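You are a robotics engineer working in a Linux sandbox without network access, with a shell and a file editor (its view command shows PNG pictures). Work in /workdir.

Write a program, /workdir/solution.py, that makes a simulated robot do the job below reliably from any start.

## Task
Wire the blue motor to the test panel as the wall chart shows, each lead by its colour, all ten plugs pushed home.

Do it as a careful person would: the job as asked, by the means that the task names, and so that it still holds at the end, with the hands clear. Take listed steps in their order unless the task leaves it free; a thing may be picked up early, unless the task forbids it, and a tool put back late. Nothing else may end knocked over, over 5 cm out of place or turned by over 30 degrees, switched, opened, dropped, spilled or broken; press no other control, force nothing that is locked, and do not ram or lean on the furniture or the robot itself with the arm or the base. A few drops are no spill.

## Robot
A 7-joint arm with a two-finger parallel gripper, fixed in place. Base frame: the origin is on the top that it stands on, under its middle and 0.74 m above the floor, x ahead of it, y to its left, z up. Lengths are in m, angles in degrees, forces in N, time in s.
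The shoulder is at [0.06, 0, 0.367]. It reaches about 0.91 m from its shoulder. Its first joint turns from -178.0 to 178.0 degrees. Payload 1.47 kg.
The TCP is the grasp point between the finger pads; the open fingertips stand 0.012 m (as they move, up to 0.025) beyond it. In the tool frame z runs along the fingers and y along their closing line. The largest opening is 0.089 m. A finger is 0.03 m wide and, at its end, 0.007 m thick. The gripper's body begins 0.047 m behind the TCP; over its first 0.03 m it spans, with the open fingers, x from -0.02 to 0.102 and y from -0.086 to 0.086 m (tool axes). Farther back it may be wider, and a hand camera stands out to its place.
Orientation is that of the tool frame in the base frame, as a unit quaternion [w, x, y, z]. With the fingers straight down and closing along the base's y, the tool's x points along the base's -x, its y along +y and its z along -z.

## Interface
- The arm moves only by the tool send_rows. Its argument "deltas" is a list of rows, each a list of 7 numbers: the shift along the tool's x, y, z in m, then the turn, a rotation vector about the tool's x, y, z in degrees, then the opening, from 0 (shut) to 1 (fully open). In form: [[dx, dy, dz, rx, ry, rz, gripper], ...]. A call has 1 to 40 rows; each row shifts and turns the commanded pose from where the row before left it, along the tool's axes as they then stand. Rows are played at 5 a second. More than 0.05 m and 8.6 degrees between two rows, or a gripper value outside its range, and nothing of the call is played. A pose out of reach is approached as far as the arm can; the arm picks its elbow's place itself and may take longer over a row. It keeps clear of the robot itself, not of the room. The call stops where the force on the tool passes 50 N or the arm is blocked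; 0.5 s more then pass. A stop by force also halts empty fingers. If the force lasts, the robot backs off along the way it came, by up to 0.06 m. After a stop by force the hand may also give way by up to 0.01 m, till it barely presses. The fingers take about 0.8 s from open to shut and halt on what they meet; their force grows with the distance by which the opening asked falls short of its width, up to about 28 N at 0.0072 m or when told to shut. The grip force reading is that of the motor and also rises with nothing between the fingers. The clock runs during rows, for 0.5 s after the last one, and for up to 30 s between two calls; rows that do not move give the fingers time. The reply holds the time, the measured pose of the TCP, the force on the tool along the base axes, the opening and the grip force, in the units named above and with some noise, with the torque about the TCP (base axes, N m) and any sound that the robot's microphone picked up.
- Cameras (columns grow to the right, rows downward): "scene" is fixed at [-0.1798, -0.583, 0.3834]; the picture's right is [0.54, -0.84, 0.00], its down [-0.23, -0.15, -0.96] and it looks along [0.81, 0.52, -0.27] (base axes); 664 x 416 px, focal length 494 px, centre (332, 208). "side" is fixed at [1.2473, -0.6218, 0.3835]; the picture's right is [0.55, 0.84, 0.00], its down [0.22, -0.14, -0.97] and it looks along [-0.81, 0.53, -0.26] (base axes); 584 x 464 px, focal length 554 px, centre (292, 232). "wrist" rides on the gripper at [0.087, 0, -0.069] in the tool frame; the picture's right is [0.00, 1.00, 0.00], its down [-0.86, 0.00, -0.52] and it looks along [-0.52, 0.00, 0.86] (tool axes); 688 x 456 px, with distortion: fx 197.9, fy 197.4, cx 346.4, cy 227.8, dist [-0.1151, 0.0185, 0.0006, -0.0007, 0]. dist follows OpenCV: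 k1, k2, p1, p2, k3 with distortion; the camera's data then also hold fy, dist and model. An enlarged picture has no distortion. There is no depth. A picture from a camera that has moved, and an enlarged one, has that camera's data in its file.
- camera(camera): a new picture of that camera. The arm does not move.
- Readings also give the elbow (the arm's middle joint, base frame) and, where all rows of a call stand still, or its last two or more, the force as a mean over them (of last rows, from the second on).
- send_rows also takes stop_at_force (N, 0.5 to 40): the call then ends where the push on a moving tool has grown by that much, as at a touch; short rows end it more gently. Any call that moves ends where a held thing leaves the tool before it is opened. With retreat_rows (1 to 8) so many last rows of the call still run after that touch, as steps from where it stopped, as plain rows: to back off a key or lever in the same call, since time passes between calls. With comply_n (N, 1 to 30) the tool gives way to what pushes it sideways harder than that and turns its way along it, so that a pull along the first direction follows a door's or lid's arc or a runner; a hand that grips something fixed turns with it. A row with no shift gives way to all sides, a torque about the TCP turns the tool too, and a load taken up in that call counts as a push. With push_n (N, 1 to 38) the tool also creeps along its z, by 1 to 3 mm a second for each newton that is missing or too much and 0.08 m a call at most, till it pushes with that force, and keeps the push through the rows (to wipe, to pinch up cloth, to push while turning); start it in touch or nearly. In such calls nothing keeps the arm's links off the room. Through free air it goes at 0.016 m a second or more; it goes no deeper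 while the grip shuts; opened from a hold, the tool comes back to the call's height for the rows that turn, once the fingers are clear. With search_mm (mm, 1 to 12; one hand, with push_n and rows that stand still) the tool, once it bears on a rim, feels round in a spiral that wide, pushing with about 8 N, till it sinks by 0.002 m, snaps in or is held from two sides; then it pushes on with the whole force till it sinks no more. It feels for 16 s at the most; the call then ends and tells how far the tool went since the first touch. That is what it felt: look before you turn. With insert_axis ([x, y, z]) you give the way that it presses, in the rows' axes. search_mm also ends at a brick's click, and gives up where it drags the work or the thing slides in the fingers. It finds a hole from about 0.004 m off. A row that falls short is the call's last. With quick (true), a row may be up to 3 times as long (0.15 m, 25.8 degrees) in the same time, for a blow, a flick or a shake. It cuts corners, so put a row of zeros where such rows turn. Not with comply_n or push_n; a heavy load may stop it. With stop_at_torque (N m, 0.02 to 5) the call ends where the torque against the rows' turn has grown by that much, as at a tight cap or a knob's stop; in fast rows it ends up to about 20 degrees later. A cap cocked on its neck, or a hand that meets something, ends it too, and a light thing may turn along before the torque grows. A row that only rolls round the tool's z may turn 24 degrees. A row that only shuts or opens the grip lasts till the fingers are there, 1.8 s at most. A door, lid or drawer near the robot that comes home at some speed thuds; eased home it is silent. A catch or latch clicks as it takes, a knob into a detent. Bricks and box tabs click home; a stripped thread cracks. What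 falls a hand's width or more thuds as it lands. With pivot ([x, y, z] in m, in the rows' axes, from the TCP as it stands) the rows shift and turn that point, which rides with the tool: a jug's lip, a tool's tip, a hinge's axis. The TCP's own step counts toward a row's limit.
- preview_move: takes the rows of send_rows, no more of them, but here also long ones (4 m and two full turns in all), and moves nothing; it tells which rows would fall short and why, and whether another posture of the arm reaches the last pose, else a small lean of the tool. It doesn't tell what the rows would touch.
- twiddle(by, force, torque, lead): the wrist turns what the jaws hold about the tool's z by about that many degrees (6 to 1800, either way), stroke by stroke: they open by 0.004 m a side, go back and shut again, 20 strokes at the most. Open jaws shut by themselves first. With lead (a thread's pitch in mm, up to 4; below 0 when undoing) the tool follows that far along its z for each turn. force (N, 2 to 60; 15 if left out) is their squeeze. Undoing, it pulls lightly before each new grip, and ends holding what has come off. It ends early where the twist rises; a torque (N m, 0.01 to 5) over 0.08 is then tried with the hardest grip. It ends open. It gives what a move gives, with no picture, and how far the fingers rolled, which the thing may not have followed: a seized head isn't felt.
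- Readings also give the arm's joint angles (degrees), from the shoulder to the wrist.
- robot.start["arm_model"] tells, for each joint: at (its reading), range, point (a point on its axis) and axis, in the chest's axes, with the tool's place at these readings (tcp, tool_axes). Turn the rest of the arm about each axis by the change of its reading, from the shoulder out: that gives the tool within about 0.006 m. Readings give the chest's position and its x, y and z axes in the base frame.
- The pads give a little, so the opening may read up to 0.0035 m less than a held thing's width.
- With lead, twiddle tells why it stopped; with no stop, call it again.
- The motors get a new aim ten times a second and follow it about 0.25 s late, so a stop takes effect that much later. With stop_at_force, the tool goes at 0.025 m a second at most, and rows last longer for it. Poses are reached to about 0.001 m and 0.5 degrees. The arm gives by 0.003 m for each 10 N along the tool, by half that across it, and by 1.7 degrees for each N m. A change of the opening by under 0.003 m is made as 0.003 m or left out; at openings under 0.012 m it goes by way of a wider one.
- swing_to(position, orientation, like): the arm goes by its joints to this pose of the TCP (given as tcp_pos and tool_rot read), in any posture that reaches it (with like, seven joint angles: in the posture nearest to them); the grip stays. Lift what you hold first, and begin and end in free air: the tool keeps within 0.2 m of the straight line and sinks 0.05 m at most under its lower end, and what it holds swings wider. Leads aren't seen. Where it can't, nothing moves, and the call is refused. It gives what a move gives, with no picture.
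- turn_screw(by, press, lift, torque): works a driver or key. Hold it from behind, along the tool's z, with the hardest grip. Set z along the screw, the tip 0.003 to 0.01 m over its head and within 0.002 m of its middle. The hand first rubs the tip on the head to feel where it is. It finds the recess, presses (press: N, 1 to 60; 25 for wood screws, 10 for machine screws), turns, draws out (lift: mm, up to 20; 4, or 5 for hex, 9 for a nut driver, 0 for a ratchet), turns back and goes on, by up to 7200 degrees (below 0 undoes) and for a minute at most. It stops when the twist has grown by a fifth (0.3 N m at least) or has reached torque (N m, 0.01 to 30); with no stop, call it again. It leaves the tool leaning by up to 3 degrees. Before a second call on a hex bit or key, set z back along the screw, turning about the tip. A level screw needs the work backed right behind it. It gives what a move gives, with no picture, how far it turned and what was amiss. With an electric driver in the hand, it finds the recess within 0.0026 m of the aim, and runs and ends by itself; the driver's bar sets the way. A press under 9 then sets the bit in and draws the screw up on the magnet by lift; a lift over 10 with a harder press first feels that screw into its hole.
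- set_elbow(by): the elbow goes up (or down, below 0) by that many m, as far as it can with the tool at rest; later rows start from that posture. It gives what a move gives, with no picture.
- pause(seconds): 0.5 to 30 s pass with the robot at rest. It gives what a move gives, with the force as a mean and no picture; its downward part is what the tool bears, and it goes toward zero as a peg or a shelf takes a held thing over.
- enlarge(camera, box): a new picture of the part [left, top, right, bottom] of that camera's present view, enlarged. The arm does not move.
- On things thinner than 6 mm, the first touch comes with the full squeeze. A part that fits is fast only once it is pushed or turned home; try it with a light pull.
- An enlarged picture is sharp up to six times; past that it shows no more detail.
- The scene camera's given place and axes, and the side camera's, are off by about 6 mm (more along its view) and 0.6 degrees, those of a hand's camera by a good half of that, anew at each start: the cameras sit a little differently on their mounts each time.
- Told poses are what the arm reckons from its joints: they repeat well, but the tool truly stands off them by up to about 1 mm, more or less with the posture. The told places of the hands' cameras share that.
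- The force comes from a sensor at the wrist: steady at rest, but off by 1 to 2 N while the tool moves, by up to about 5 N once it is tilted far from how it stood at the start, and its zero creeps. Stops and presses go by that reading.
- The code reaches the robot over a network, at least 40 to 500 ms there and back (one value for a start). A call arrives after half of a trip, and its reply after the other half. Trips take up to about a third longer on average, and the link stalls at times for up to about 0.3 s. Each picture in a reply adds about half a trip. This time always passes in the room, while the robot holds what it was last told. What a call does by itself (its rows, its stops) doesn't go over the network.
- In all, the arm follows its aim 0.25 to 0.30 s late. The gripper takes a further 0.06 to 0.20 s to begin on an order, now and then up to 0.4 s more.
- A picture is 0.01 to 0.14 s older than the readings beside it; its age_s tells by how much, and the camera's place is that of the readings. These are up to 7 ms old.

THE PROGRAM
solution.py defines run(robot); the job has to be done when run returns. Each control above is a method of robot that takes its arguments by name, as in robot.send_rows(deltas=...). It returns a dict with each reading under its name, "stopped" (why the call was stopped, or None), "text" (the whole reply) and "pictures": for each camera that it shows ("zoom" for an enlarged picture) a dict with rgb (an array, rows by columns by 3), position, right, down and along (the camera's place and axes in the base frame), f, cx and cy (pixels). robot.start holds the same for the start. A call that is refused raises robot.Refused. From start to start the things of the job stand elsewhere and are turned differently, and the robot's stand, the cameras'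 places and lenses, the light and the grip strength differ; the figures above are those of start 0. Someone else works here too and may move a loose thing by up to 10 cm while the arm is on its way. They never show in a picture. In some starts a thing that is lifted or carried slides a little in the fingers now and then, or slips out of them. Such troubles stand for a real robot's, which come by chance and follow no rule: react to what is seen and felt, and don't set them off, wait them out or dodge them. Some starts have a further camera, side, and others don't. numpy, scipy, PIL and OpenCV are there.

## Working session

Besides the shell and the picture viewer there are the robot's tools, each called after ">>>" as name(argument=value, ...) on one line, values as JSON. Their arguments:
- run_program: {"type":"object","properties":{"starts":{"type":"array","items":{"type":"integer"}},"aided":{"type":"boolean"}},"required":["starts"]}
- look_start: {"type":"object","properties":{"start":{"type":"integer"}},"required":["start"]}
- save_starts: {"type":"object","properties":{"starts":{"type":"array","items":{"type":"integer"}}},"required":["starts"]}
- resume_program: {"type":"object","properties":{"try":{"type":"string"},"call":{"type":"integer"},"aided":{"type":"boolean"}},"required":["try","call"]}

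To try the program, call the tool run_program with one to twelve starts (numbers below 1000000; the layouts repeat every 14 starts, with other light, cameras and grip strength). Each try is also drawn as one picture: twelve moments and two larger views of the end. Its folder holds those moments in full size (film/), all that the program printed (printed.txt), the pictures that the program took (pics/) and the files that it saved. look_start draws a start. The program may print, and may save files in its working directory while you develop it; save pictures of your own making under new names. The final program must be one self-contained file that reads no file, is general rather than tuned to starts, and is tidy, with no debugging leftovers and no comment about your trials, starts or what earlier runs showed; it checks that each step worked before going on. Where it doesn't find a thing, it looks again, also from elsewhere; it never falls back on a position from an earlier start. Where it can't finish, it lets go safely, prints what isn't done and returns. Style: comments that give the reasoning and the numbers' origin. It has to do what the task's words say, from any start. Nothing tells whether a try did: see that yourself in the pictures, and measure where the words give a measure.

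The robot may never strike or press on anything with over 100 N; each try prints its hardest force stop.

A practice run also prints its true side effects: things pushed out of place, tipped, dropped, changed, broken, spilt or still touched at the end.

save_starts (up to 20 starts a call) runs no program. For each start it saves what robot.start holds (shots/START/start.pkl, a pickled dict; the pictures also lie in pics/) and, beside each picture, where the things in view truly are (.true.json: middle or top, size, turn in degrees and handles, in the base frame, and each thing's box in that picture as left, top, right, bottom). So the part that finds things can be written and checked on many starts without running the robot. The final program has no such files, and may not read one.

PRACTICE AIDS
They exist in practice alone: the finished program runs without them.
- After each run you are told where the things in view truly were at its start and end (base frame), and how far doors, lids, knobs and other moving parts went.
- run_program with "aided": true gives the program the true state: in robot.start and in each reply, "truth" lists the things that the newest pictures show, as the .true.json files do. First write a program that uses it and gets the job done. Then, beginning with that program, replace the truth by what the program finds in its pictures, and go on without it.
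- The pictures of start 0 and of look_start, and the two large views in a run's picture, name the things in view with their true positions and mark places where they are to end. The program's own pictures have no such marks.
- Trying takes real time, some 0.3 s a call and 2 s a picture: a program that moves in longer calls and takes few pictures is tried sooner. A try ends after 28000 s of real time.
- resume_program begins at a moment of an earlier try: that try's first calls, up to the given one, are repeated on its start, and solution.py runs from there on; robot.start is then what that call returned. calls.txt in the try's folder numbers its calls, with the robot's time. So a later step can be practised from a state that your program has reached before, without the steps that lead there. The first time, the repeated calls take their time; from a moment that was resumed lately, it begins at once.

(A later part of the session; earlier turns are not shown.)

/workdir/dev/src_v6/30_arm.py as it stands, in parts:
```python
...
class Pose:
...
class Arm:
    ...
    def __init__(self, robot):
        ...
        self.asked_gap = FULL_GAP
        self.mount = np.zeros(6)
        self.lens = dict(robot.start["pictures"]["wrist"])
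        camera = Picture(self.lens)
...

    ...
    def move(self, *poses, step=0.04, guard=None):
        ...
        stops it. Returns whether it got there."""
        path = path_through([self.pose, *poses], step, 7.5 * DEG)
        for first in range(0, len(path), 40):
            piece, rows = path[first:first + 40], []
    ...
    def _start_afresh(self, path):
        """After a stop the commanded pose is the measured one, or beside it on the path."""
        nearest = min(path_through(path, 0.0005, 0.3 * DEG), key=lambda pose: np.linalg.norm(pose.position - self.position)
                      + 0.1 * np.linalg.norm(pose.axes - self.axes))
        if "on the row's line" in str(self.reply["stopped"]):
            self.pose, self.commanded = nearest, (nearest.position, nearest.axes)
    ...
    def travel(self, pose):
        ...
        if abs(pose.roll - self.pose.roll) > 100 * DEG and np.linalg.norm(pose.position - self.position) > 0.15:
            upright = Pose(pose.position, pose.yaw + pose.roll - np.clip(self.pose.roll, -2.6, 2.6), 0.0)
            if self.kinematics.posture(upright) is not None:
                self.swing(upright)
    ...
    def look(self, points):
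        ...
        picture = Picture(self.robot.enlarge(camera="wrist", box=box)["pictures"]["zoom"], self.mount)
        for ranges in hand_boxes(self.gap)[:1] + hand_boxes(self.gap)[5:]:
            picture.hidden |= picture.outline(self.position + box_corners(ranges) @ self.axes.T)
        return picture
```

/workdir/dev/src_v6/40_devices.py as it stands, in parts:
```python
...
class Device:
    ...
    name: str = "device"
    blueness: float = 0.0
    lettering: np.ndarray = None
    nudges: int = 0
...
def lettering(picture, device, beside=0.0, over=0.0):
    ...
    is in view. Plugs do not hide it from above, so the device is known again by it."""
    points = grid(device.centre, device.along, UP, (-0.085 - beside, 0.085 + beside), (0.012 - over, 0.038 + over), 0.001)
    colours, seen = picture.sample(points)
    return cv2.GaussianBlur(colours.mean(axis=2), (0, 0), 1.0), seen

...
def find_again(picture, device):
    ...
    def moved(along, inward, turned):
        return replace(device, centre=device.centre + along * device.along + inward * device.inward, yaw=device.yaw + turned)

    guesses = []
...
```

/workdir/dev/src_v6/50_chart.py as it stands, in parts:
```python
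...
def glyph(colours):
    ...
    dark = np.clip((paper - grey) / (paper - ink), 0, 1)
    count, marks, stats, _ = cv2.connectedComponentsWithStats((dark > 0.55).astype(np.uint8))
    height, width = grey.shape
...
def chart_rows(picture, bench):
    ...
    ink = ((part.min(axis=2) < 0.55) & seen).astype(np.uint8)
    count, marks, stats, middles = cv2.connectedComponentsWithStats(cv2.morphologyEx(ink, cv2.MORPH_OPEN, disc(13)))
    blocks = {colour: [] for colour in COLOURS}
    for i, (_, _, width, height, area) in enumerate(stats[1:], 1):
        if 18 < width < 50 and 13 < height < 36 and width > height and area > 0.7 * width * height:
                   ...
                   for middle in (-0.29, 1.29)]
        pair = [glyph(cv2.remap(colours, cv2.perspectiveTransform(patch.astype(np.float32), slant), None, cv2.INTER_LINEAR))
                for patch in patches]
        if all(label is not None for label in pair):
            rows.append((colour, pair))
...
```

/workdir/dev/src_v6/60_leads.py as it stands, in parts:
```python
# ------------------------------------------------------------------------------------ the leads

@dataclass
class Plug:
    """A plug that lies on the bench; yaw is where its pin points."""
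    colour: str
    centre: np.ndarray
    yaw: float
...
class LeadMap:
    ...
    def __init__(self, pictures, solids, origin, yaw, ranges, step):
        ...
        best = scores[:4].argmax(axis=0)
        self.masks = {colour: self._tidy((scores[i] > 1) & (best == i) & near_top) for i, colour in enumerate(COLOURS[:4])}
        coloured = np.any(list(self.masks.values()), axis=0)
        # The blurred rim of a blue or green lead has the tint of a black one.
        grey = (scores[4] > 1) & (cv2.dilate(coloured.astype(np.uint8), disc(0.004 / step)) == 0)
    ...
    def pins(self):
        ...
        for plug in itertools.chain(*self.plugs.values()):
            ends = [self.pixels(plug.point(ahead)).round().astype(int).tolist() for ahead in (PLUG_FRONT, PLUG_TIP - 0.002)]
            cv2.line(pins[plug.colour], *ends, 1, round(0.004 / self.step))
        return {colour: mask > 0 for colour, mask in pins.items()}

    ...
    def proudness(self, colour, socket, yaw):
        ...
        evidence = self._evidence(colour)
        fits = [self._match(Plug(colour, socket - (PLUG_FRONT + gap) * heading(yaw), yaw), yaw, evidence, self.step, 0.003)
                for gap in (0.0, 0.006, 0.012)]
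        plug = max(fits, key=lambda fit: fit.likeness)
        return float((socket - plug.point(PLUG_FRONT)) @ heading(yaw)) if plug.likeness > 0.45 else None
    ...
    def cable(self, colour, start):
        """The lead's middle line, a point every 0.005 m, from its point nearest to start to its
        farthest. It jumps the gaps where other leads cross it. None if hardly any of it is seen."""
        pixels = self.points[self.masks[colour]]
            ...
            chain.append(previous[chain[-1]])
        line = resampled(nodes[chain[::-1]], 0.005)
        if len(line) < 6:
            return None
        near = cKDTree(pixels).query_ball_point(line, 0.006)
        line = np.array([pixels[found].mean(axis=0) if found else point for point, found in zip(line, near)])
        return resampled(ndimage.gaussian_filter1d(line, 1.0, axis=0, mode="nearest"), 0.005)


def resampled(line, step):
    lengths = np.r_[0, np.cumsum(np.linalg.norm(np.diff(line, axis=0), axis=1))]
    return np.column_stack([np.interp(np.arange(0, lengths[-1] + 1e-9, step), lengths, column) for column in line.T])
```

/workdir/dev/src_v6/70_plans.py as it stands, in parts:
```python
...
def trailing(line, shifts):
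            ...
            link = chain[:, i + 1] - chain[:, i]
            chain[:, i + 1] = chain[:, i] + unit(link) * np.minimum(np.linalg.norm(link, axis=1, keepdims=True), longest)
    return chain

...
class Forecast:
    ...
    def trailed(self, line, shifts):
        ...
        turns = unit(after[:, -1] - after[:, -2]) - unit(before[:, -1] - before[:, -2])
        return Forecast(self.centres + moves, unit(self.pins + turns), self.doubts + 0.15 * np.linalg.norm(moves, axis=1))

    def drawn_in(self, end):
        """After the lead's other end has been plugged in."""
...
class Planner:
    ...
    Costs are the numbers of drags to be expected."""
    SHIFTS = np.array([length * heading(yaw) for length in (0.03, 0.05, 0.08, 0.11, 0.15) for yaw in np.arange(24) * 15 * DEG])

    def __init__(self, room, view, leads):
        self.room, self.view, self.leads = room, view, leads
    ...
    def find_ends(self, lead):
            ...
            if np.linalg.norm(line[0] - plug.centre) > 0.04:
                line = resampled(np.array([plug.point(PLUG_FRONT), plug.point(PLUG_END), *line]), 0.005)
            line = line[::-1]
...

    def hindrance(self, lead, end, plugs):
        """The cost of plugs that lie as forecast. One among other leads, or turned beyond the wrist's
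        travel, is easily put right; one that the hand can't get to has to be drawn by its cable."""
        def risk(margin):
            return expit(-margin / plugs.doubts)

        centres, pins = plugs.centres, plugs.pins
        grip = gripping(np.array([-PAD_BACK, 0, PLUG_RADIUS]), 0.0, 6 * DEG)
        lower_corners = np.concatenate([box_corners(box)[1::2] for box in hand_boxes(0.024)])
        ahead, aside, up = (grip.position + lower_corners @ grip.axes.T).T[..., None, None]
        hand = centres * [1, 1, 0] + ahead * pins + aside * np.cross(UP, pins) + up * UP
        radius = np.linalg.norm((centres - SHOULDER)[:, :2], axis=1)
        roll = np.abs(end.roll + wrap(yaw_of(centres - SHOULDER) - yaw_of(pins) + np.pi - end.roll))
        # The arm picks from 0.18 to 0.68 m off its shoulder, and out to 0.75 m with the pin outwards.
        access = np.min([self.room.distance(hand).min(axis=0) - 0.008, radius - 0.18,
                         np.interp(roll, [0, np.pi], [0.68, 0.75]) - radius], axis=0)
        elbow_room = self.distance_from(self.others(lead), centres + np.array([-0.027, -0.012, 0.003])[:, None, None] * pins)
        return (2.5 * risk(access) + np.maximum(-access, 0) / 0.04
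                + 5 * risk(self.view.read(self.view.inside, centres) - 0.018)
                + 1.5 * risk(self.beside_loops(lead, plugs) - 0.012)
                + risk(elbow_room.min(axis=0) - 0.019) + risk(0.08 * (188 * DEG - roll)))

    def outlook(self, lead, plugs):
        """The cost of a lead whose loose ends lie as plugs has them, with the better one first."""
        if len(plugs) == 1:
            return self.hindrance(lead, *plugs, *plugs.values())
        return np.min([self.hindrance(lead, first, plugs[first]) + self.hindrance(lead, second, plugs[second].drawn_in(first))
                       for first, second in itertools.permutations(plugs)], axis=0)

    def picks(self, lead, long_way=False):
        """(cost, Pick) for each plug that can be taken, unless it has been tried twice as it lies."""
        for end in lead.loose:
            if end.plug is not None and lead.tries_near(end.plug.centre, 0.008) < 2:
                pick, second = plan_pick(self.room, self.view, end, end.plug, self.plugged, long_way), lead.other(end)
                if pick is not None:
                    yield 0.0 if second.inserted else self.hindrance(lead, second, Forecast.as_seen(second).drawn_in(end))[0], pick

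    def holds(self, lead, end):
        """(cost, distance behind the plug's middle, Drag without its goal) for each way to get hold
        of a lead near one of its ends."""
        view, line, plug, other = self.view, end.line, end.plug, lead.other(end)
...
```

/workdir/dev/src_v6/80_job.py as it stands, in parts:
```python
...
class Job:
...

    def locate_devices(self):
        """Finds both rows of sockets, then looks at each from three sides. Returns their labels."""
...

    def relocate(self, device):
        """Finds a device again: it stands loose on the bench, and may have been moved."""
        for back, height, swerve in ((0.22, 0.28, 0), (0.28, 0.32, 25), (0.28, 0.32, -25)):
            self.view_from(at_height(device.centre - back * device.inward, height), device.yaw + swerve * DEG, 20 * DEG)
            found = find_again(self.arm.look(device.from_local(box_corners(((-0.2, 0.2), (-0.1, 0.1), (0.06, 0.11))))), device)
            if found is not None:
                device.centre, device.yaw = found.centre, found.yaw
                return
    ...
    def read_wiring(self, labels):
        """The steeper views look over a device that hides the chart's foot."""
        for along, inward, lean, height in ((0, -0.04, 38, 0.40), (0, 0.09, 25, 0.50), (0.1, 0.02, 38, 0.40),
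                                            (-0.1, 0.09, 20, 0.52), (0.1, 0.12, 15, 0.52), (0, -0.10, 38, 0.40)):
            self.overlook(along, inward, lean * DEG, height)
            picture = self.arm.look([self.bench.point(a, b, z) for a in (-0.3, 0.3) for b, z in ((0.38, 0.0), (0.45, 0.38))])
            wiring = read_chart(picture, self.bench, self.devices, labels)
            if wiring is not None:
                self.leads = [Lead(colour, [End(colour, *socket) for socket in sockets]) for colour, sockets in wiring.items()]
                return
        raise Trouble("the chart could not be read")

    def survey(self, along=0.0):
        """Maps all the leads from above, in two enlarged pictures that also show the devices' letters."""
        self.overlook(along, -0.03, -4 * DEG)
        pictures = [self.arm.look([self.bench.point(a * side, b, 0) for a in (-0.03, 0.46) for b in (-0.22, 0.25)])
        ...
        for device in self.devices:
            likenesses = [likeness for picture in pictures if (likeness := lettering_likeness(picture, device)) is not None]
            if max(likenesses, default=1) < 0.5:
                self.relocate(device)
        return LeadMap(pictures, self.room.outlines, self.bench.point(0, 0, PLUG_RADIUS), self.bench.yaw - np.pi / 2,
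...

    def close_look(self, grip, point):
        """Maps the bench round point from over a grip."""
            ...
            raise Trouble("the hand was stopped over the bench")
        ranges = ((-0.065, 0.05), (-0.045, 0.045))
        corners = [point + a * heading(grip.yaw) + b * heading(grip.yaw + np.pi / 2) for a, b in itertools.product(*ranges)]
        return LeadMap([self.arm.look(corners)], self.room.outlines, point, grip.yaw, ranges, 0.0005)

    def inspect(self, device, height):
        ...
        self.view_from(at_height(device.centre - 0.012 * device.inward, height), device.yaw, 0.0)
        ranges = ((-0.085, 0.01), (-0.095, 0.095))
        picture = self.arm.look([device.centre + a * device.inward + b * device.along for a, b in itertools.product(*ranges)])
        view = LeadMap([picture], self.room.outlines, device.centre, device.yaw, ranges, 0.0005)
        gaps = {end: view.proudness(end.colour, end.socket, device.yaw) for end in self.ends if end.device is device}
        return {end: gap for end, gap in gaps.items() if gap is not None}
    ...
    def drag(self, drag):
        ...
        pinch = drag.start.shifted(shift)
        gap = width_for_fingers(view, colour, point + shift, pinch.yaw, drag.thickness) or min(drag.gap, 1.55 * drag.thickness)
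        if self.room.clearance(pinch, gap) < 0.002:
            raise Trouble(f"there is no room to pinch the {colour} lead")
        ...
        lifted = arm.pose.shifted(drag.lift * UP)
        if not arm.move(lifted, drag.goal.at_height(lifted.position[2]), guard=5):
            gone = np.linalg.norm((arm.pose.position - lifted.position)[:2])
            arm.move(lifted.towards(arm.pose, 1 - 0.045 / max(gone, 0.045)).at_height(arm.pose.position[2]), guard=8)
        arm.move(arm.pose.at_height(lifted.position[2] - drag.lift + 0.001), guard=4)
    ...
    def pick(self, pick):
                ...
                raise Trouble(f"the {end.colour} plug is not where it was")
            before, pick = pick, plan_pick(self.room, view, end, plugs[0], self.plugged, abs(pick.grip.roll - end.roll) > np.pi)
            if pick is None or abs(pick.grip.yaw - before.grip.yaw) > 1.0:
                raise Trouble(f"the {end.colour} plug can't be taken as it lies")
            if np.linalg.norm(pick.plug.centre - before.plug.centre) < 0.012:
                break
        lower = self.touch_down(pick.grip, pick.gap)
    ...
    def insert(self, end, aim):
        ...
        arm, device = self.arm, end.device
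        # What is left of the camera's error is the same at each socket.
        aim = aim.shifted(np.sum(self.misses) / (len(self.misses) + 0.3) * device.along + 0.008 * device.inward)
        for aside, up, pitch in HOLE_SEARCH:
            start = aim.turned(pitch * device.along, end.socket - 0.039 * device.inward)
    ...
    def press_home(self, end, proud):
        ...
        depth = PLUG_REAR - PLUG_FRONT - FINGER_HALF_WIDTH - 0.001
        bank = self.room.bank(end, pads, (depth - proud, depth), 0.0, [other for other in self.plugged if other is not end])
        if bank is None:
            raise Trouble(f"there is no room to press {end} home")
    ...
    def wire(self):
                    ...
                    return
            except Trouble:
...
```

```bash
cd /workdir; python - <<'EOF'
def sub(path, old, new):
    s=open(path).read()
    assert s.count(old)==1, (path, old, s.count(old))
    open(path,'w').write(s.replace(old,new))

A='src/30_arm.py'
sub(A,'''        nearest = min(path_through(path, 0.0005, 0.3 * DEG), key=lambda pose: np.linalg.norm(pose.position - self.position)
                      + 0.1 * np.linalg.norm(pose.axes - self.axes))
''','''        def remoteness(pose):
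            return np.linalg.norm(pose.position - self.position) + 0.1 * np.linalg.norm(pose.axes - self.axes)

        nearest = min(path_through(path, 0.0005, 0.3 * DEG), key=remoteness)
''')
sub(A,'''        path = path_through([self.pose, *poses], step, 7.5 * DEG)
''','''        # A call takes 40 rows of 0.05 m and 8.6 degrees at most.
        path = path_through([self.pose, *poses], step, 7.5 * DEG)
''')
sub(A,'''        self.mount = np.zeros(6)
''','''        self.mount = np.zeros(6)     # the hand camera's error, as in Picture
''')
sub(A,'''        for ranges in hand_boxes(self.gap)[:1] + hand_boxes(self.gap)[5:]:
''','''        # Of the hand, the camera sees the body's lower end and the fingers.
        for ranges in hand_boxes(self.gap)[:1] + hand_boxes(self.gap)[5:]:
''')
sub(A,'''            upright = Pose(pose.position, pose.yaw + pose.roll - np.clip(self.pose.roll, -2.6, 2.6), 0.0)
''','''            roll = np.clip(self.pose.roll, -149 * DEG, 149 * DEG)
            upright = Pose(pose.position, pose.yaw + pose.roll - roll, 0.0)
''')

D='src/40_devices.py'
sub(D,'''    points = grid(device.centre, device.along, UP, (-0.085 - beside, 0.085 + beside), (0.012 - over, 0.038 + over), 0.001)
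    colours, seen = picture.sample(points)
''','''    ranges = (-0.085 - beside, 0.085 + beside), (0.012 - over, 0.038 + over)
    colours, seen = picture.sample(grid(device.centre, device.along, UP, *ranges, 0.001))
''')
sub(D,'''        return replace(device, centre=device.centre + along * device.along + inward * device.inward, yaw=device.yaw + turned)
''','''        shift = along * device.along + inward * device.inward
        return replace(device, centre=device.centre + shift, yaw=device.yaw + turned)
''')

C='src/50_chart.py'
sub(C,'''    count, marks, stats, _ = cv2''','''    _, marks, stats, _ = cv2''')
sub(C,'''    count, marks, stats, middles = cv2''','''    _, marks, stats, middles = cv2''')
sub(C,'''        pair = [glyph(cv2.remap(colours, cv2.perspectiveTransform(patch.astype(np.float32), slant), None, cv2.INTER_LINEAR))
                for patch in patches]
''','''        patches = [cv2.perspectiveTransform(patch.astype(np.float32), slant) for patch in patches]
        pair = [glyph(cv2.remap(colours, patch, None, cv2.INTER_LINEAR)) for patch in patches]
''')
sub(C,'''    blocks = {colour: [] for colour in COLOURS}
''','''    # A block is about 0.03 by 0.02 m, and the two of a bar are about 0.2 m apart.
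    blocks = {colour: [] for colour in COLOURS}
''')

L='src/60_leads.py'
sub(L,'''        self.masks = {colour: self._tidy((scores[i] > 1) & (best == i) & near_top) for i, colour in enumerate(COLOURS[:4])}
''','''        self.masks = {colour: self._tidy((scores[i] > 1) & (best == i) & near_top)
                      for i, colour in enumerate(COLOURS[:4])}
''')
sub(L,'''            ends = [self.pixels(plug.point(ahead)).round().astype(int).tolist() for ahead in (PLUG_FRONT, PLUG_TIP - 0.002)]
            cv2.line(pins[plug.colour], *ends, 1, round(0.004 / self.step))
''','''            ends = self.pixels(np.array([plug.point(PLUG_FRONT), plug.point(PLUG_TIP - 0.002)]))
            cv2.line(pins[plug.colour], *ends.round().astype(int).tolist(), 1, round(0.004 / self.step))
''')
sub(L,'''        fits = [self._match(Plug(colour, socket - (PLUG_FRONT + gap) * heading(yaw), yaw), yaw, evidence, self.step, 0.003)
                for gap in (0.0, 0.006, 0.012)]
''','''        guesses = [Plug(colour, socket - (PLUG_FRONT + gap) * heading(yaw), yaw) for gap in (0.0, 0.006, 0.012)]
        fits = [self._match(guess, yaw, evidence, self.step, 0.003) for guess in guesses]
''')

P='src/70_plans.py'
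sub(P,'''            chain[:, i + 1] = chain[:, i] + unit(link) * np.minimum(np.linalg.norm(link, axis=1, keepdims=True), longest)
''','''            length = np.minimum(np.linalg.norm(link, axis=1, keepdims=True), longest)
            chain[:, i + 1] = chain[:, i] + unit(link) * length
''')
sub(P,'''        return Forecast(self.centres + moves, unit(self.pins + turns), self.doubts + 0.15 * np.linalg.norm(moves, axis=1))
''','''        return Forecast(self.centres + moves, unit(self.pins + turns),
                        self.doubts + 0.15 * np.linalg.norm(moves, axis=1))
''')
sub(P,'''    SHIFTS = np.array([length * heading(yaw) for length in (0.03, 0.05, 0.08, 0.11, 0.15) for yaw in np.arange(24) * 15 * DEG])
''','''    SHIFTS = np.array([length * heading(yaw) for length in (0.03, 0.05, 0.08, 0.11, 0.15)
                       for yaw in np.arange(24) * 15 * DEG])
''')
s=open(P).read()
i=s.index('    def hindrance(self')
s=s[:i]+'''    def hindrance(self, lead, end, plugs):
        """The cost of plugs that lie as forecast. One among other leads, or turned beyond the wrist's
        travel, takes one drag; a buried one takes more, as does one that the hand can't get to, and
        one at the bench's edge may be lost."""
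        def risk(margin):
            return expit(-margin / plugs.doubts)

        centres, pins = plugs.centres, plugs.pins
        grip = gripping(np.array([-PAD_BACK, 0, PLUG_RADIUS]), 0.0, 6 * DEG)
        lower_corners = np.concatenate([box_corners(box)[1::2] for box in hand_boxes(0.024)])
        ahead, aside, up = (grip.position + lower_corners @ grip.axes.T).T[..., None, None]
        hand = centres * [1, 1, 0] + ahead * pins + aside * np.cross(UP, pins) + up * UP
        radius = np.linalg.norm((centres - SHOULDER)[:, :2], axis=1)
        roll = np.abs(end.roll + wrap(yaw_of(centres - SHOULDER) - yaw_of(pins) + np.pi - end.roll))
        # The arm picks from 0.18 to 0.68 m off its shoulder, and out to 0.75 m with the pin outwards.
        access = np.min([self.room.distance(hand).min(axis=0) - 0.008, radius - 0.18,
                         np.interp(roll, [0, np.pi], [0.68, 0.75]) - radius], axis=0)
        # An open finger's back is 0.019 m from the plug's axis.
        gripped = centres + (np.array([-1, 0, 1]) * FINGER_HALF_WIDTH - PAD_BACK)[:, None, None] * pins
        finger_room = self.distance_from(self.others(lead), gripped).min(axis=0) - 0.019
        return (risk(finger_room) + risk(0.08 * (188 * DEG - roll))
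                + 1.5 * risk(self.beside_loops(lead, plugs) - 0.012)
                + 2.5 * risk(access) + np.maximum(-access, 0) / 0.04
                + 5 * risk(self.view.read(self.view.inside, centres) - 0.018))

    def outlook(self, lead, plugs):
        """The cost of a lead whose loose ends lie as plugs has them, with the better one first."""
        if len(plugs) == 1:
            return self.hindrance(lead, *plugs, *plugs.values())
        return np.min([self.hindrance(lead, first, plugs[first])
                       + self.hindrance(lead, second, plugs[second].drawn_in(first))
                       for first, second in itertools.permutations(plugs)], axis=0)

    def picks(self, lead, long_way=False):
        """(cost, Pick) for each plug that can be taken, unless it has been tried twice as it lies.
        The cost is that of the lead's other plug afterwards."""
        for end in lead.loose:
            if end.plug is None or lead.tries_near(end.plug.centre, 0.008) >= 2:
                continue
            pick, second = plan_pick(self.room, self.view, end, end.plug, self.plugged, long_way), lead.other(end)
            if pick is not None and second.inserted:
                yield 0.0, pick
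            elif pick is not None:
                yield self.hindrance(lead, second, Forecast.as_seen(second).drawn_in(end))[0], pick

    def plug_holds(self, lead, plug):
        """(cost, distance behind the plug's middle, Drag without its goal) for each way to get hold
        of a plug."""
        view = self.view
        tall = np.any([view.thick, *view.pins.values()], axis=0)
        yield from self.rakes(lead, plug.centre, plug.yaw, PLUG_RADIUS, 0.0)
        for back in (-0.012, 0.002, 0.012, 0.022):
            point = plug.point(-back)
            gap = width_for_fingers(view, lead.colour, point, plug.yaw, 2 * PLUG_RADIUS)
            # A plug is tall enough to be pinched by fingers that stand on the cables beside it,
            # but not if they stand on another plug, or on a cable that lies over this one.
            axis = point + np.linspace(-0.018, 0.018, 13)[:, None] * heading(plug.yaw)
            tips = axis + np.array([-0.016, -0.012, 0.012, 0.016])[:, None, None] * heading(plug.yaw + np.pi / 2)
            blocked = self.distance_from(self.others(lead), axis).min() < 0.001 or view.read(tall, tips).max() > 0.5
            cost = (0.0 if gap else 2.0 if blocked else 0.3) + 10 * abs(back - 0.004)
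            yield cost, back, Drag(lead, gripping(point, plug.yaw, 0.0), 2 * PLUG_RADIUS, gap or 0.020)

    def holds(self, lead, end):
        """The same for an end's plug and for the 0.25 m of cable behind it."""
        line = end.line
        if end.plug is not None:
            yield from self.plug_holds(lead, end.plug)
        # Over its first 0.12 m a cable that comes from a socket is in the air.
        for i in range(12, min(len(line) - (24 if lead.other(end).inserted else 6), 50), 2):
            point, yaw, back = line[i], yaw_of(line[i - 3] - line[i + 3]), LINE_STEP * i - PLUG_FRONT
            if self.distance_from([lead], point) > 0.001:
                continue
            # A bent cable takes 0.007 m between the pads.
            gap = width_for_fingers(self.view, lead.colour, point, yaw, 0.007)
            yield (0.2 if gap else 3.0) + 2 * back, back, Drag(lead, gripping(point, yaw, 0.0), 0.007, gap or 0.011)
            yield from self.rakes(lead, point, yaw, CABLE_RADIUS, back)

    def rakes(self, lead, point, yaw, radius, back):
        """Within 0.075 m of a face there is no room for the hand's width: it reaches in behind the
        lead instead."""
        if self.room.distance(point) < 0.075:
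            across = min(yaw + np.pi / 2, yaw - np.pi / 2,
                         key=lambda side: self.room.distance(point + 0.03 * heading(side)))
            behind = point + (FINGER_HALF_WIDTH + radius + 0.005) * heading(across)
            yield 0.6 + 2 * back, back, Drag(lead, gripping(behind, across, REACHING_LEAN), 2 * radius, 0.0)

    def drags(self, lead, end, back, hold, to_clear):
        """The costs of the ways to move a lead by a hold, and their shifts, turns and lifts."""
        line, other, seen = end.line, lead.other(end), Forecast.as_seen(end)
        index = int(np.clip(round((back + PLUG_FRONT) / LINE_STEP), 0, len(line) - 6))
        point = at_height(hold.start.position if hold.gap else line[index], PLUG_RADIUS)
        # Over 0.06 m the cable is stiff enough for the plug to move and turn with the hand.
        in_hand = hold.gap and back < 0.06
        turns = np.repeat([0.0, -0.35, 0.35] if in_hand else [0.0], len(self.SHIFTS))
        shifts = np.resize(self.SHIFTS, (len(turns), 3))
        lengths = np.linalg.norm(shifts, axis=1)
        # A cable that is pushed along itself buckles to either side.
        pushed = np.maximum(shifts @ unit(line[min(index + 20, len(line) - 1)] - line[index]), 0)
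        costs = 1 + 2 * lengths + 10 * pushed + 0.3 * np.abs(turns) + 0.7 * lead.tries_near(point, 0.02)
        usable = self.view.read(self.view.inside, point + shifts) > 0.025

        # Where the plugs will lie.
        if in_hand:
            # The hand turns the plug the way the cable will trail, so that it does not spring back.
            rest = trailing(line[index:], shifts)
            trail = wrap(yaw_of(rest[:, 0] - rest[:, min(2, rest.shape[1] - 1)]) - hold.start.yaw)
            turns = turns + np.clip(trail, -0.6, 0.6) * (pushed < 0.03)
            pins = heading(hold.start.yaw + turns)
            plugs = {end: Forecast(point + shifts + back * pins, pins, seen.doubts + 0.002 + 0.1 * abs(back))}
        else:
            # Far from the plug a short move only bends the cable.
            plugs = {end: seen.trailed(line[index::-1], shifts)}
            plugs[end].doubts += 0.05 * back
            usable &= (lengths > 0.04) & (shifts @ unit(line[index - 3] - line[index + 3]) < 0.3 * lengths)
        if other.inserted:
            span = max(CABLE_SPAN - PLUG_END - back - 0.01, np.linalg.norm(point - other.outlet) - 0.005)
            usable &= np.linalg.norm(point + shifts - other.outlet, axis=1) < span
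        else:
            plugs[other] = Forecast.as_seen(other).trailed(line[index:], shifts)
        usable &= np.any([np.linalg.norm(plugs[each].centres - Forecast.as_seen(each).centres, axis=1) > 0.02
                          for each in plugs], axis=0)
        if to_clear is not None:
            usable &= passing_distance(line, index, shifts, to_clear) > 0.03

        # What is in the way. A cable that is fast in a socket would pull its device along.
        way = point + np.linspace(0.2, 1, 9)[:, None, None] * shifts
        from_fast = self.distance_from((each for each in self.others(lead) if len(each.loose) < 2), way)
        crossing = from_fast.min(axis=0) < 0.02
        usable &= from_fast[-1] > 0.02
        if not hold.gap:
            # A rake takes along whatever it meets.
            usable &= ~crossing & (shifts @ heading(hold.start.yaw) < -0.8 * lengths) & (lengths < 0.1)
            swept = np.concatenate([way + np.linspace(0.8, 0, 9)[:, None, None] * (hold.start.position - point),
                                    *(way + aside * heading(hold.start.yaw + np.pi / 2) for aside in (-0.025, 0.025))])
            costs += sum(1.5 * (self.distance_from([each], swept).min(axis=0) < 0.008) for each in self.others(lead))
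        # The lead is lifted over the plugs that lie about, or over the cables that come from the sockets.
        lifts = np.where(crossing, 0.075, 0.016) * bool(hold.gap)
        costs += crossing + self.outlook(lead, plugs)
        return zip(costs[usable], shifts[usable], turns[usable], lifts[usable])

    def best_drag(self, lead, to_clear=None):
        """(cost, Drag) for the one that leaves a lead's loose ends best placed, and takes it away
        from the points to_clear; (inf, None) if there is none."""
        if lead.loose[0].line is None:
            return np.inf, None
        options = []
        for end in lead.loose:
            for hold_cost, back, hold in self.holds(lead, end):
                # Fingers that pinch may face either way.
                starts = [replace(hold.start, yaw=hold.start.yaw + flip).rolled_near()
                          for flip in ((0.0, np.pi) if hold.gap else (0.0,))]
                starts = [start for start in starts if self.room.allows_descent(start, hold.gap)]
                if starts:
                    options += [(hold_cost + cost + 0.02 * abs(start.roll), hold, start, *move)
                                for cost, *move in self.drags(lead, end, back, hold, to_clear) for start in starts]
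        for cost, hold, start, shift, turned, lift in sorted(options, key=lambda option: option[0]):
            goal = replace(start, position=start.position + shift, yaw=start.yaw + turned)
            if self.room.allows_descent(goal, hold.gap) and self.room.allows_path([start, goal], hold.gap):
                return cost, replace(hold, start=start, lift=lift, goal=goal)
        return np.inf, None

    def drag_within(self, lead, price, to_clear=None):
        """The best Drag of an unplugged lead, if it costs at most price more than leaving it be."""
        cost, drag = self.best_drag(lead, to_clear)
        if drag is not None and cost < self.outlook(lead, {end: Forecast.as_seen(end) for end in lead.ends})[0] + price:
            return drag
        return None

    def neighbours(self, lead):
        """The unplugged leads that leave no room for a finger beside one of a lead's loose plugs,
        each with points along that plug."""
        for plug, other in itertools.product([end.plug for end in lead.loose if end.plug], self.others(lead)):
            body = np.array([plug.point(ahead) for ahead in (PLUG_END, -PAD_BACK, PLUG_FRONT / 2)])
            if len(other.loose) == 2 and self.distance_from([other], body).min() < 0.018:
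                yield other, body

    def step_for(self, lead):
        """A Pick, unless a Drag beforehand saves more than it costs. The more drags a lead has had,
        the less is expected of another."""
        picks = list(self.picks(lead))
        if not picks and lead.drags >= 6:
            picks = list(self.picks(lead, long_way=True))
        cost, pick = min(picks, key=lambda entry: entry[0], default=(np.inf, None))
        if cost < 1:
            return pick
        if pick is None:
            # Where three drags have not freed a plug, the leads that hem it in take turns with it.
            for other, body in self.neighbours(lead):
                if other.drags <= lead.drags - 3 and (drag := self.drag_within(other, 3.5, body)):
                    return drag
        drag_cost, drag = self.best_drag(lead)
        return pick if cost <= drag_cost + 0.5 * lead.drags else drag

    def rank(self, lead):
        """A lead that is begun is finished first, but one that has defied eight drags waits."""
        stuck = lead.drags >= 8 and not any(self.picks(lead))
        return lead.drags // 8 if stuck else 0, len(lead.loose)

    def would_be_buried(self, lead):
        return lead.ends[0].line is not None and any(self.beside_loops(lead, Forecast.as_seen(end)) < 0.012
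                                                     for end in lead.ends)

    def next_step(self):
        """A Pick or a Drag, or None if no loose end can be got at."""
        waiting = sorted((lead for lead in self.leads if lead.loose), key=self.rank)
        if all(len(lead.loose) == 2 for lead in waiting):
            for lead in waiting[1:]:
                if lead.drags < 2 and self.would_be_buried(lead) and (drag := self.drag_within(lead, 0.5)):
                    return drag
        return next(filter(None, map(self.step_for, waiting)), None)


'''
open(P,'w').write(s)
sub(P,'''plug.point(PLUG_END), *line]), 0.005)''','''plug.point(PLUG_END), *line]))''')
sub(L,'''        line = resampled(nodes[chain[::-1]], 0.005)''','''        line = resampled(nodes[chain[::-1]])''')
sub(L,'''axis=0, mode="nearest"), 0.005)''','''axis=0, mode="nearest"))''')
sub(L,'''"""The lead's middle line, a point every 0.005 m, from its point nearest to start to its
        farthest. It jumps the gaps where other leads cross it. None if hardly any of it is seen."""''','''"""The lead's middle line, from its point nearest to start to its farthest. It jumps the gaps
        where other leads cross it. None if hardly any of it is seen."""''')
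sub(L,'''def resampled(line, step):
    lengths = np.r_[0, np.cumsum(np.linalg.norm(np.diff(line, axis=0), axis=1))]
    return np.column_stack([np.interp(np.arange(0, lengths[-1] + 1e-9, step), lengths, column) for column in line.T])
''','''def resampled(line):
    lengths = np.r_[0, np.cumsum(np.linalg.norm(np.diff(line, axis=0), axis=1))]
    stations = np.arange(0, lengths[-1] + 1e-9, LINE_STEP)
    return np.column_stack([np.interp(stations, lengths, column) for column in line.T])
''')
sub(L,'''the leads

@dataclass
class Plug:''','''the leads

LINE_STEP = 0.005            # between the points of a lead's middle line


@dataclass
class Plug:''')
EOF
dev/build.sh; sed -n 1,400p src/80_job.py | grep -n "" | sed -n 1,30p >/dev/null; grep -n "block is about" -A6 src/50_chart.py
```

```text
58:    # A block is about 0.03 by 0.02 m, and the two of a bar are about 0.2 m apart.
59-    blocks = {colour: [] for colour in COLOURS}
60-    for i, (_, _, width, height, area) in enumerate(stats[1:], 1):
61-        if 18 < width < 50 and 13 < height < 36 and width > height and area > 0.7 * width * height:
62-            blocks[ink_colour(np.median(part[marks == i], axis=0))].append(middles[i])
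63-    bars = {}
64-    for colour, found in blocks.items():
```

```bash
cd /workdir; python - <<'EOF'
def sub(path, old, new):
    s=open(path).read()
    assert s.count(old)==1, (path, old, s.count(old))
    open(path,'w').write(s.replace(old,new))
J='src/80_job.py'; P='src/70_plans.py'; L='src/60_leads.py'
sub(L,'''        if len(line) < 6:
            return None
        near =''','''        if len(line) < 7:
            return None
        near =''')
sub(L,'''        return resampled(ndimage.gaussian_filter1d(line, 1.0, axis=0, mode="nearest"))
''','''        line = resampled(ndimage.gaussian_filter1d(line, 1.0, axis=0, mode="nearest"))
        return line if len(line) >= 6 else None
''')
sub(L,'''        if len(line) < 7:
            return None
        near =''','''        near =''')
sub(P,'''            # Far from the plug a short move only bends the cable.
            plugs = {end: seen.trailed(line[index::-1], shifts)}
            plugs[end].doubts += 0.05 * back
            usable &= (lengths > 0.04) & (shifts @ unit(line[index - 3] - line[index + 3]) < 0.3 * lengths)
''','''            # A short move only bends the cable, and so does one towards the plug.
            plugs = {end: seen.trailed(line[index::-1], shifts)}
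            plugs[end].doubts += 0.05 * back
            usable &= lengths > 0.04
            if index >= 3:
                usable &= shifts @ unit(line[index - 3] - line[index + 3]) < 0.3 * lengths
''')

s=open(J).read()
a=s.index('    def locate_devices(self):'); b=s.index('    def relocate(self, device):')
s=s[:a]+'''    def search_devices(self):
        """Finds the two rows of sockets roughly. The motor's is the one on the bluer thing."""
        found = []
        for along, inward in ((0, -0.04), (0.10, -0.08), (-0.10, -0.08), (0, 0.03), (0, -0.14)):
            self.overlook(along, inward)
            for middle, half in ((0, 0.30), (-0.2, 0.2), (0.2, 0.2)):
                picture = self.arm.look([self.bench.point(middle + a, b, SOCKET_HEIGHT)
                                         for a in (-half, half) for b in (0.06, 0.32)])
                for device in find_devices(picture):
                    if all(np.linalg.norm(device.centre - known.centre) > 0.1 for _, known in found):
                        found.append((blueness(picture, device), device))
                if len(found) >= 2:
                    found.sort(key=lambda entry: entry[0])
                    return [replace(found[0][1], name="panel"), replace(found[-1][1], name="motor")]
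        raise Trouble("the sockets of the panel and the motor were not both found")

    def study(self, device):
        """Looks at a device's sockets from three sides. Returns these sightings for calibrate, and
        the glyphs and the picture of the straightest one in which the labels can be read."""
        sightings, legible = [], []
        for swerve, lean, height in ((-30, 20, 0.27), (0, 30, 0.21), (30, 20, 0.27), (-10, 25, 0.24), (10, 35, 0.24)):
            place = at_height(device.centre - 0.2 * device.inward, height)
            self.view_from(place, device.yaw + swerve * DEG, lean * DEG)
            picture = self.arm.look(device.label_plate)
            for seen in find_devices(picture):
                pixels = ring_pixels(picture, seen)
                if pixels is not None and np.linalg.norm(seen.centre - device.centre) < 0.12:
                    sightings.append((picture, device, pixels))
                    device.centre, device.yaw = seen.centre, seen.yaw
                    if (glyphs := socket_labels(picture, seen)) is not None:
                        legible.append((abs(swerve), glyphs, picture))
            if len(sightings) >= 3 and legible:
                break
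        if len(sightings) < 2 or not legible:
            raise Trouble(f"the {device.name}'s sockets could not be made out")
        return sightings, *min(legible, key=lambda entry: entry[0])[1:]

    def locate_devices(self):
        """Measures where the panel and the motor stand. Returns the labels of their sockets."""
        self.devices = self.search_devices()
        sightings, labels, portraits = zip(*map(self.study, self.devices))
        self.arm.mount, misfit = calibrate(self.devices, sum(sightings, []))
        if misfit > 0.001:
            raise Trouble("the views of the sockets do not agree")
        for device, picture in zip(self.devices, portraits):
            device.lettering = lettering(Picture(picture.data, self.arm.mount), device)[0]
        self.room = Room(self.arm.kinematics, self.devices)
        # From now on the bench's middle is 0.14 m before the faces, half way along them.
        faces = np.mean([device.centre for device in self.devices], axis=0)
        self.bench.centre = at_height(faces - 0.14 * self.bench.inward, 0.0)
        return labels

'''+s[b:]
open(J,'w').write(s)
sub('src/40_devices.py','''    blueness: float = 0.0
''','')
sub(J,'''            self.view_from(at_height(device.centre - back * device.inward, height), device.yaw + swerve * DEG, 20 * DEG)
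            found = find_again(self.arm.look(device.from_local(box_corners(((-0.2, 0.2), (-0.1, 0.1), (0.06, 0.11))))), device)
''','''            self.view_from(at_height(device.centre - back * device.inward, height), device.yaw + swerve * DEG, 20 * DEG)
            around = device.from_local(box_corners(((-0.2, 0.2), (-0.1, 0.1), (0.06, 0.11))))
            found = find_again(self.arm.look(around), device)
''')
sub(J,'''        """The steeper views look over a device that hides the chart's foot."""
''','''        """Reads the chart, which hangs about 0.4 m behind the bench's middle. The steeper views look
        over a device that hides its foot."""
        wall = [self.bench.point(a, b, z) for a in (-0.3, 0.3) for b, z in ((0.38, 0.0), (0.45, 0.38))]
''')
sub(J,'''            picture = self.arm.look([self.bench.point(a, b, z) for a in (-0.3, 0.3) for b, z in ((0.38, 0.0), (0.45, 0.38))])
            wiring = read_chart(picture, self.bench, self.devices, labels)
''','''            wiring = read_chart(self.arm.look(wall), self.bench, self.devices, labels)
''')
sub(J,'''                self.leads = [Lead(colour, [End(colour, *socket) for socket in sockets]) for colour, sockets in wiring.items()]
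''','''                self.leads = [Lead(colour, [End(colour, *socket) for socket in sockets])
                              for colour, sockets in wiring.items()]
''')
sub(J,'''        """Maps all the leads from above, in two enlarged pictures that also show the devices' letters."""
''','''        """Maps all the leads from above, in two enlarged pictures. The devices' letters in them tell
        whether those still stand where they did."""
''')
sub(J,'''            likenesses = [likeness for picture in pictures if (likeness := lettering_likeness(picture, device)) is not None]
            if max(likenesses, default=1) < 0.5:
''','''            likenesses = [lettering_likeness(picture, device) for picture in pictures]
            if max((likeness for likeness in likenesses if likeness is not None), default=1) < 0.5:
''')
sub(J,'''        corners = [point + a * heading(grip.yaw) + b * heading(grip.yaw + np.pi / 2) for a, b in itertools.product(*ranges)]
        return LeadMap([self.arm.look(corners)], self.room.outlines, point, grip.yaw, ranges, 0.0005)
''','''        return self.fine_map(point, grip.yaw, ((-0.065, 0.05), (-0.045, 0.045)))
''')
sub(J,'''        ranges = ((-0.065, 0.05), (-0.045, 0.045))
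''','')
sub(J,'''    def close_look(self, grip, point):''','''    def fine_map(self, origin, yaw, ranges):
        """Maps a small area from where the camera is."""
        corners = origin + box_corners(ranges) @ np.array([heading(yaw), heading(yaw + np.pi / 2)])
        return LeadMap([self.arm.look(corners)], self.room.outlines, origin, yaw, ranges, 0.0005)

    def close_look(self, grip, point):''')
sub(J,'''        ranges = ((-0.085, 0.01), (-0.095, 0.095))
        picture = self.arm.look([device.centre + a * device.inward + b * device.along for a, b in itertools.product(*ranges)])
        view = LeadMap([picture], self.room.outlines, device.centre, device.yaw, ranges, 0.0005)
''','''        view = self.fine_map(device.centre, device.yaw, ((-0.085, 0.01), (-0.095, 0.095)))
''')
sub(J,'''        gap = width_for_fingers(view, colour, point + shift, pinch.yaw, drag.thickness) or min(drag.gap, 1.55 * drag.thickness)
''','''        tightest = min(drag.gap, 1.55 * drag.thickness)
        gap = width_for_fingers(view, colour, point + shift, pinch.yaw, drag.thickness) or tightest
''')
sub(J,'''        if not arm.move(lifted, drag.goal.at_height(lifted.position[2]), guard=5):
''','''        if not arm.move(lifted, drag.goal.at_height(lifted.position[2]), guard=5):
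            # The cable has caught on something: 0.045 m of the way back give it slack again.
''')
sub(J,'''            before, pick = pick, plan_pick(self.room, view, end, plugs[0], self.plugged, abs(pick.grip.roll - end.roll) > np.pi)
''','''            before, long_way = pick, abs(pick.grip.roll - end.roll) > np.pi
            pick = plan_pick(self.room, view, end, plugs[0], self.plugged, long_way)
''')
sub(J,'''            if np.linalg.norm(pick.plug.centre - before.plug.centre) < 0.012:
''','''            # Only a plug that was seen from right above is measured well.
            if np.linalg.norm(pick.plug.centre - before.plug.centre) < 0.012:
''')
sub(J,'''        # What is left of the camera's error is the same at each socket.
        aim = aim.shifted(np.sum(self.misses) / (len(self.misses) + 0.3) * device.along + 0.008 * device.inward)
''','''        # What is left of the camera's error is the same at each socket. Each try begins with the
        # pin 0.004 m before the face, where the plug's middle is 0.039 m from the pads' side of it.
        aim = aim.shifted(np.sum(self.misses) / (len(self.misses) + 0.3) * device.along + 0.008 * device.inward)
''')
sub(J,'''Each try begins with the
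        # pin 0.004 m before the face, where the plug's middle is 0.039 m from the pads' side of it.
''','''Each try begins with the
        # pin 0.004 m before the face, which puts the part of the plug that lay on the bench 0.039 m off.
''')
sub(J,'''        bank = self.room.bank(end, pads, (depth - proud, depth), 0.0, [other for other in self.plugged if other is not end])
''','''        others = [other for other in self.plugged if other is not end]
        bank = self.room.bank(end, pads, (depth - proud, depth), 0.0, others)
''')
sub(J,'''            except Trouble:
''','''            except (Trouble, self.robot.Refused):
''')
EOF
dev/build.sh; awk 'length>120 {print FILENAME":"FNR": "length}' src/*.py | tr '\n' ' '; sed -n '/def insert/,$p' src/80_job.py
```

```text
    def insert(self, end, aim):
        """Feels for the hole round aim, and pushes the plug in. Returns whether it is in."""
        arm, device = self.arm, end.device
        # What is left of the camera's error is the same at each socket. Each try begins with the
        # pin 0.004 m before the face, which puts the part of the plug that lay on the bench 0.039 m off.
        aim = aim.shifted(np.sum(self.misses) / (len(self.misses) + 0.3) * device.along + 0.008 * device.inward)
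        for aside, up, pitch in HOLE_SEARCH:
            start = aim.turned(pitch * device.along, end.socket - 0.039 * device.inward)
            start = start.shifted(aside * device.along + up * UP)
            arm.settle(start, 0.0005, guard=6)
            slack = arm.load
            arm.move(arm.pose.shifted(0.014 * device.inward), step=0.002, guard=9)
            depth = float((arm.position - start.position) @ device.inward) - 0.004
            # The catch begins 0.012 m in. A pin that sticks well short of it is askew.
            if depth > 0.004 and self.push(end, slack, PIN_LENGTH + 0.003 - depth, at_least=0.0088 - depth):
                return True
            arm.move(arm.pose.shifted((start.position - arm.pose.position) @ device.inward * device.inward))
        return False

    def plug_in(self, pick):
        """Takes a plug to its socket and pushes it in; if that fails, it goes back the way it came."""
        arm, end = self.arm, pick.end
        pick, lower = self.pick(pick)
        passed, snaps = [], arm.snaps
        for pose in pick.route:
            if not arm.move(pose.shifted(lower * UP), guard=7) or arm.gap < 0.011:
                break
            passed.append(arm.pose)
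        else:
            aim = self.aim_at(end, arm.pose)
            end.inserted = self.insert(end, aim)
            end.home = arm.snaps > snaps
            if end.home:
                self.misses.append((arm.position - aim.position) @ end.device.along)
        if not end.inserted:
            if arm.gap > 0.0008:
                arm.move(*reversed(passed), pick.grip.shifted(0.002 * UP), guard=10)
            raise Trouble(f"{end} did not get into its socket")
        self.let_go()

    def push(self, end, slack, at_most, at_least=-np.inf):
        """Pushes a plug in, harder by 2 to 6 N a step, until it snaps, the hand has gone at_most or
        the force is more than the 35 N that plugs take. Returns False if 16 N do not take the hand
        at_least so far, or if it meets nothing at all. slack is the load on the free hand."""
        arm, inward = self.arm, end.device.inward
        start, snaps, steps_since_snap = arm.position, arm.snaps, 0
        for _ in range(40):
            # The arm gives unevenly, and would bear on the pin sideways with up to half of the push,
            # which jams it. So each step yields to the side force and to the torque about the socket,
            # by about as much as the arm itself gives: 0.00025 m per N and 1.2 degrees per N m.
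            force, torque = arm.load - slack
            swing = 1.2 * DEG * (torque + np.cross(arm.position - end.socket, force))
            step = 0.0025 * inward + 0.00025 * (force - (force @ inward) * inward)
            free = arm.move(arm.pose.turned(swing, end.socket).shifted(step), step=0.002)
            pushing, gone = (slack[0] - arm.force) @ inward, (arm.position - start) @ inward
            steps_since_snap += arm.snaps > snaps
            if pushing > 16 and gone < at_least and not steps_since_snap:
                return False
            # A plug snaps 0.001 m short of the face, so two more steps follow that.
            if not free or pushing > (30 if steps_since_snap else 38) or gone > at_most or steps_since_snap > 2:
                break
        # It lets go with a few N still on, which does not draw the plug back.
        arm.relax(0.002 * inward)
        return steps_since_snap > 0 or pushing > 4

    def press_home(self, end, proud):
        """Takes a plug that stands proud by its boot. The fingers then push on the body's shoulder,
        which carries more than friction on its sides does."""
        arm, snaps = self.arm, self.arm.snaps
        pads = np.array([0.0, 0.0, tip_reach(0.01) - 0.008])
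        depth = PLUG_REAR - PLUG_FRONT - FINGER_HALF_WIDTH - 0.001
        others = [other for other in self.plugged if other is not end]
        bank = self.room.bank(end, pads, (depth - proud, depth), 0.0, others)
        if bank is None:
            raise Trouble(f"there is no room to press {end} home")
        grip = end.facing(pads, depth - proud, 0.0, bank)
        above = grip.shifted(-0.06 * grip.axes[:, 2])
        arm.grip(RELEASE_GAP)
        arm.travel(above.at_height(TRAVEL_HEIGHT))
        if not (arm.move(above) and arm.settle(grip, 0.0007, guard=5)):
            raise Trouble(f"something is in the way over {end}")
        arm.grip(0.0)
        # The boot reads 0.008 to 0.009 m.
        if arm.gap > 0.006:
            self.push(end, arm.load, proud + 0.006)
        end.home = arm.snaps > snaps
        self.let_go()

    def make_room(self, device):
        """Where something like the corner of the robot's plate stands before a socket, turns the
        device away from it by nudging the other end of its face. A nudge turns it by 7 degrees and
        moves it 0.01 m, so it gets two at most."""
        arm, ends = self.arm, sorted((end for end in self.ends if end.device is device), key=lambda end: end.index)
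        while device.nudges < 2:
            blocked = [end.index for end in ends if not end.inserted and not self.room.is_open(end, ends)]
            if not blocked:
                return
            far, side = (ends[-1], 1) if np.mean(blocked) < 2 else (ends[0], -1)
            start = far.facing(np.array([-FINGER_HALF_WIDTH, 0, tip_reach(0)]), -0.007, REACHING_LEAN, 0.0)
            start = start.shifted(side * 0.02 * device.along - 0.024 * UP)
            if not self.room.allows_descent(start, 0.0):
                return
            device.nudges += 1
            arm.grip(0.0)
            arm.travel(start.at_height(TRAVEL_HEIGHT))
            if arm.move(start.shifted(0.06 * UP)) and arm.move(start, guard=5):
                # A push that rises takes weight off that corner, and needs 28 N where a level one needs 50.
                arm.move(start.shifted(0.042 * (device.inward + 0.85 * UP)), step=0.003, guard=38)
                arm.move(start.at_height(arm.position[2]), step=0.005)
            self.rise()
            self.relocate(device)

    # ---- the whole

    def secure(self, device):
        """Checks a device's plugs by sight, and presses home those that stand proud."""
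        mine = [end for end in self.ends if end.device is device]
        for presses_left in (2, 1, 0):
            gaps = self.inspect(device, 0.30)
            if any(end.inserted and end not in gaps for end in mine):
                self.relocate(device)
                gaps = self.inspect(device, 0.33)
            # Plugs that are home measure alike to 0.001 m, and up to 0.0035 m off the face; one that
            # has been drawn back out of its catch measures 0.004 m more.
            most = min(0.005, np.median([gaps[end] for end in gaps if end.home] or [1]) + 0.0028)
            for end in mine:
                end.inserted, end.home = end in gaps, end.home and gaps.get(end, 1) < most
            proud = [end for end in gaps if not end.home]
            if not proud or not presses_left:
                return
            for end in proud:
                self.press_home(end, gaps[end])

    def carry_out(self, step):
        if isinstance(step, Drag):
            # Until it has worked, a hold counts double against its place.
            step.lead.tried += [step.start.position] * 2
            step.lead.drags += 1
            (self.drag if step.gap else self.rake)(step)
            step.lead.tried.pop()
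            return
        lead = next(lead for lead in self.leads if step.end in lead.ends)
        lead.tried.append(step.plug.centre)
        self.plug_in(step)
        lead.drags = 0
        if not step.end.home:
            self.secure(step.end.device)

    def wire(self):
        """Works until all plugs are seen to be home, nothing more can be got at, or it has taken
        five times the steps that a tidy bench needs."""
        sides, in_order = [0.0, 0.12, -0.12], False
        for _ in range(75):
            try:
                if len(self.plugged) == len(self.ends):
                    for device in self.devices:
                        self.secure(device)
                    if len(self.plugged) == len(self.ends):
                        return
                for device in self.devices:
                    self.make_room(device)
                planner = Planner(self.room, self.survey(sides[0]), self.leads)
                if not in_order:
                    self.leads.sort(key=planner.remoteness)
                    in_order = True
                step = planner.next_step()
                if step is not None:
                    sides = [0.0, 0.12, -0.12]
                    self.carry_out(step)
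                elif not (sides := sides[1:]):
                    return
            except (Trouble, self.robot.Refused):
                self.let_go(max(self.arm.asked_gap, RELEASE_GAP))
```

```bash
cd /workdir; grep -n "Device(" dev/common.py; python dev/regress.py > v/reg_b.txt; diff v/reg_a.txt v/reg_b.txt; wc -l v/reg_b.txt
```

```text
6:    bench=Bench(*L['bench']); devs=[Device(*d) for d in L['devices']]
35:    S=pickle.load(open(fs[-1],'rb')); S['bench']=Bench(*S['bench']); S['devices']=[Device(*d) for d in S['devices']]
68 v/reg_b.txt
```

```bash
cd /workdir; python - <<'EOF'
def sub(path, old, new):
    s=open(path).read()
    assert s.count(old)==1, (path, old, s.count(old))
    open(path,'w').write(s.replace(old,new))
sub('src/80_job.py','''Each try begins with the
        # pin 0.004 m before the face, which puts the part of the plug that lay on the bench 0.039 m off.
''','''Each try begins with the
        # pin 0.004 m before the face, and so with the middle of the plug's body 0.039 m before it.
''')
sub('dev/common.py',"S['devices']=[Device(*d) for d in S['devices']]","S['devices']=[Device(*d[:3],*d[4:]) for d in S['devices']]")
EOF
dev/build.sh dev/debug.py
```

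```text
(no output)
```

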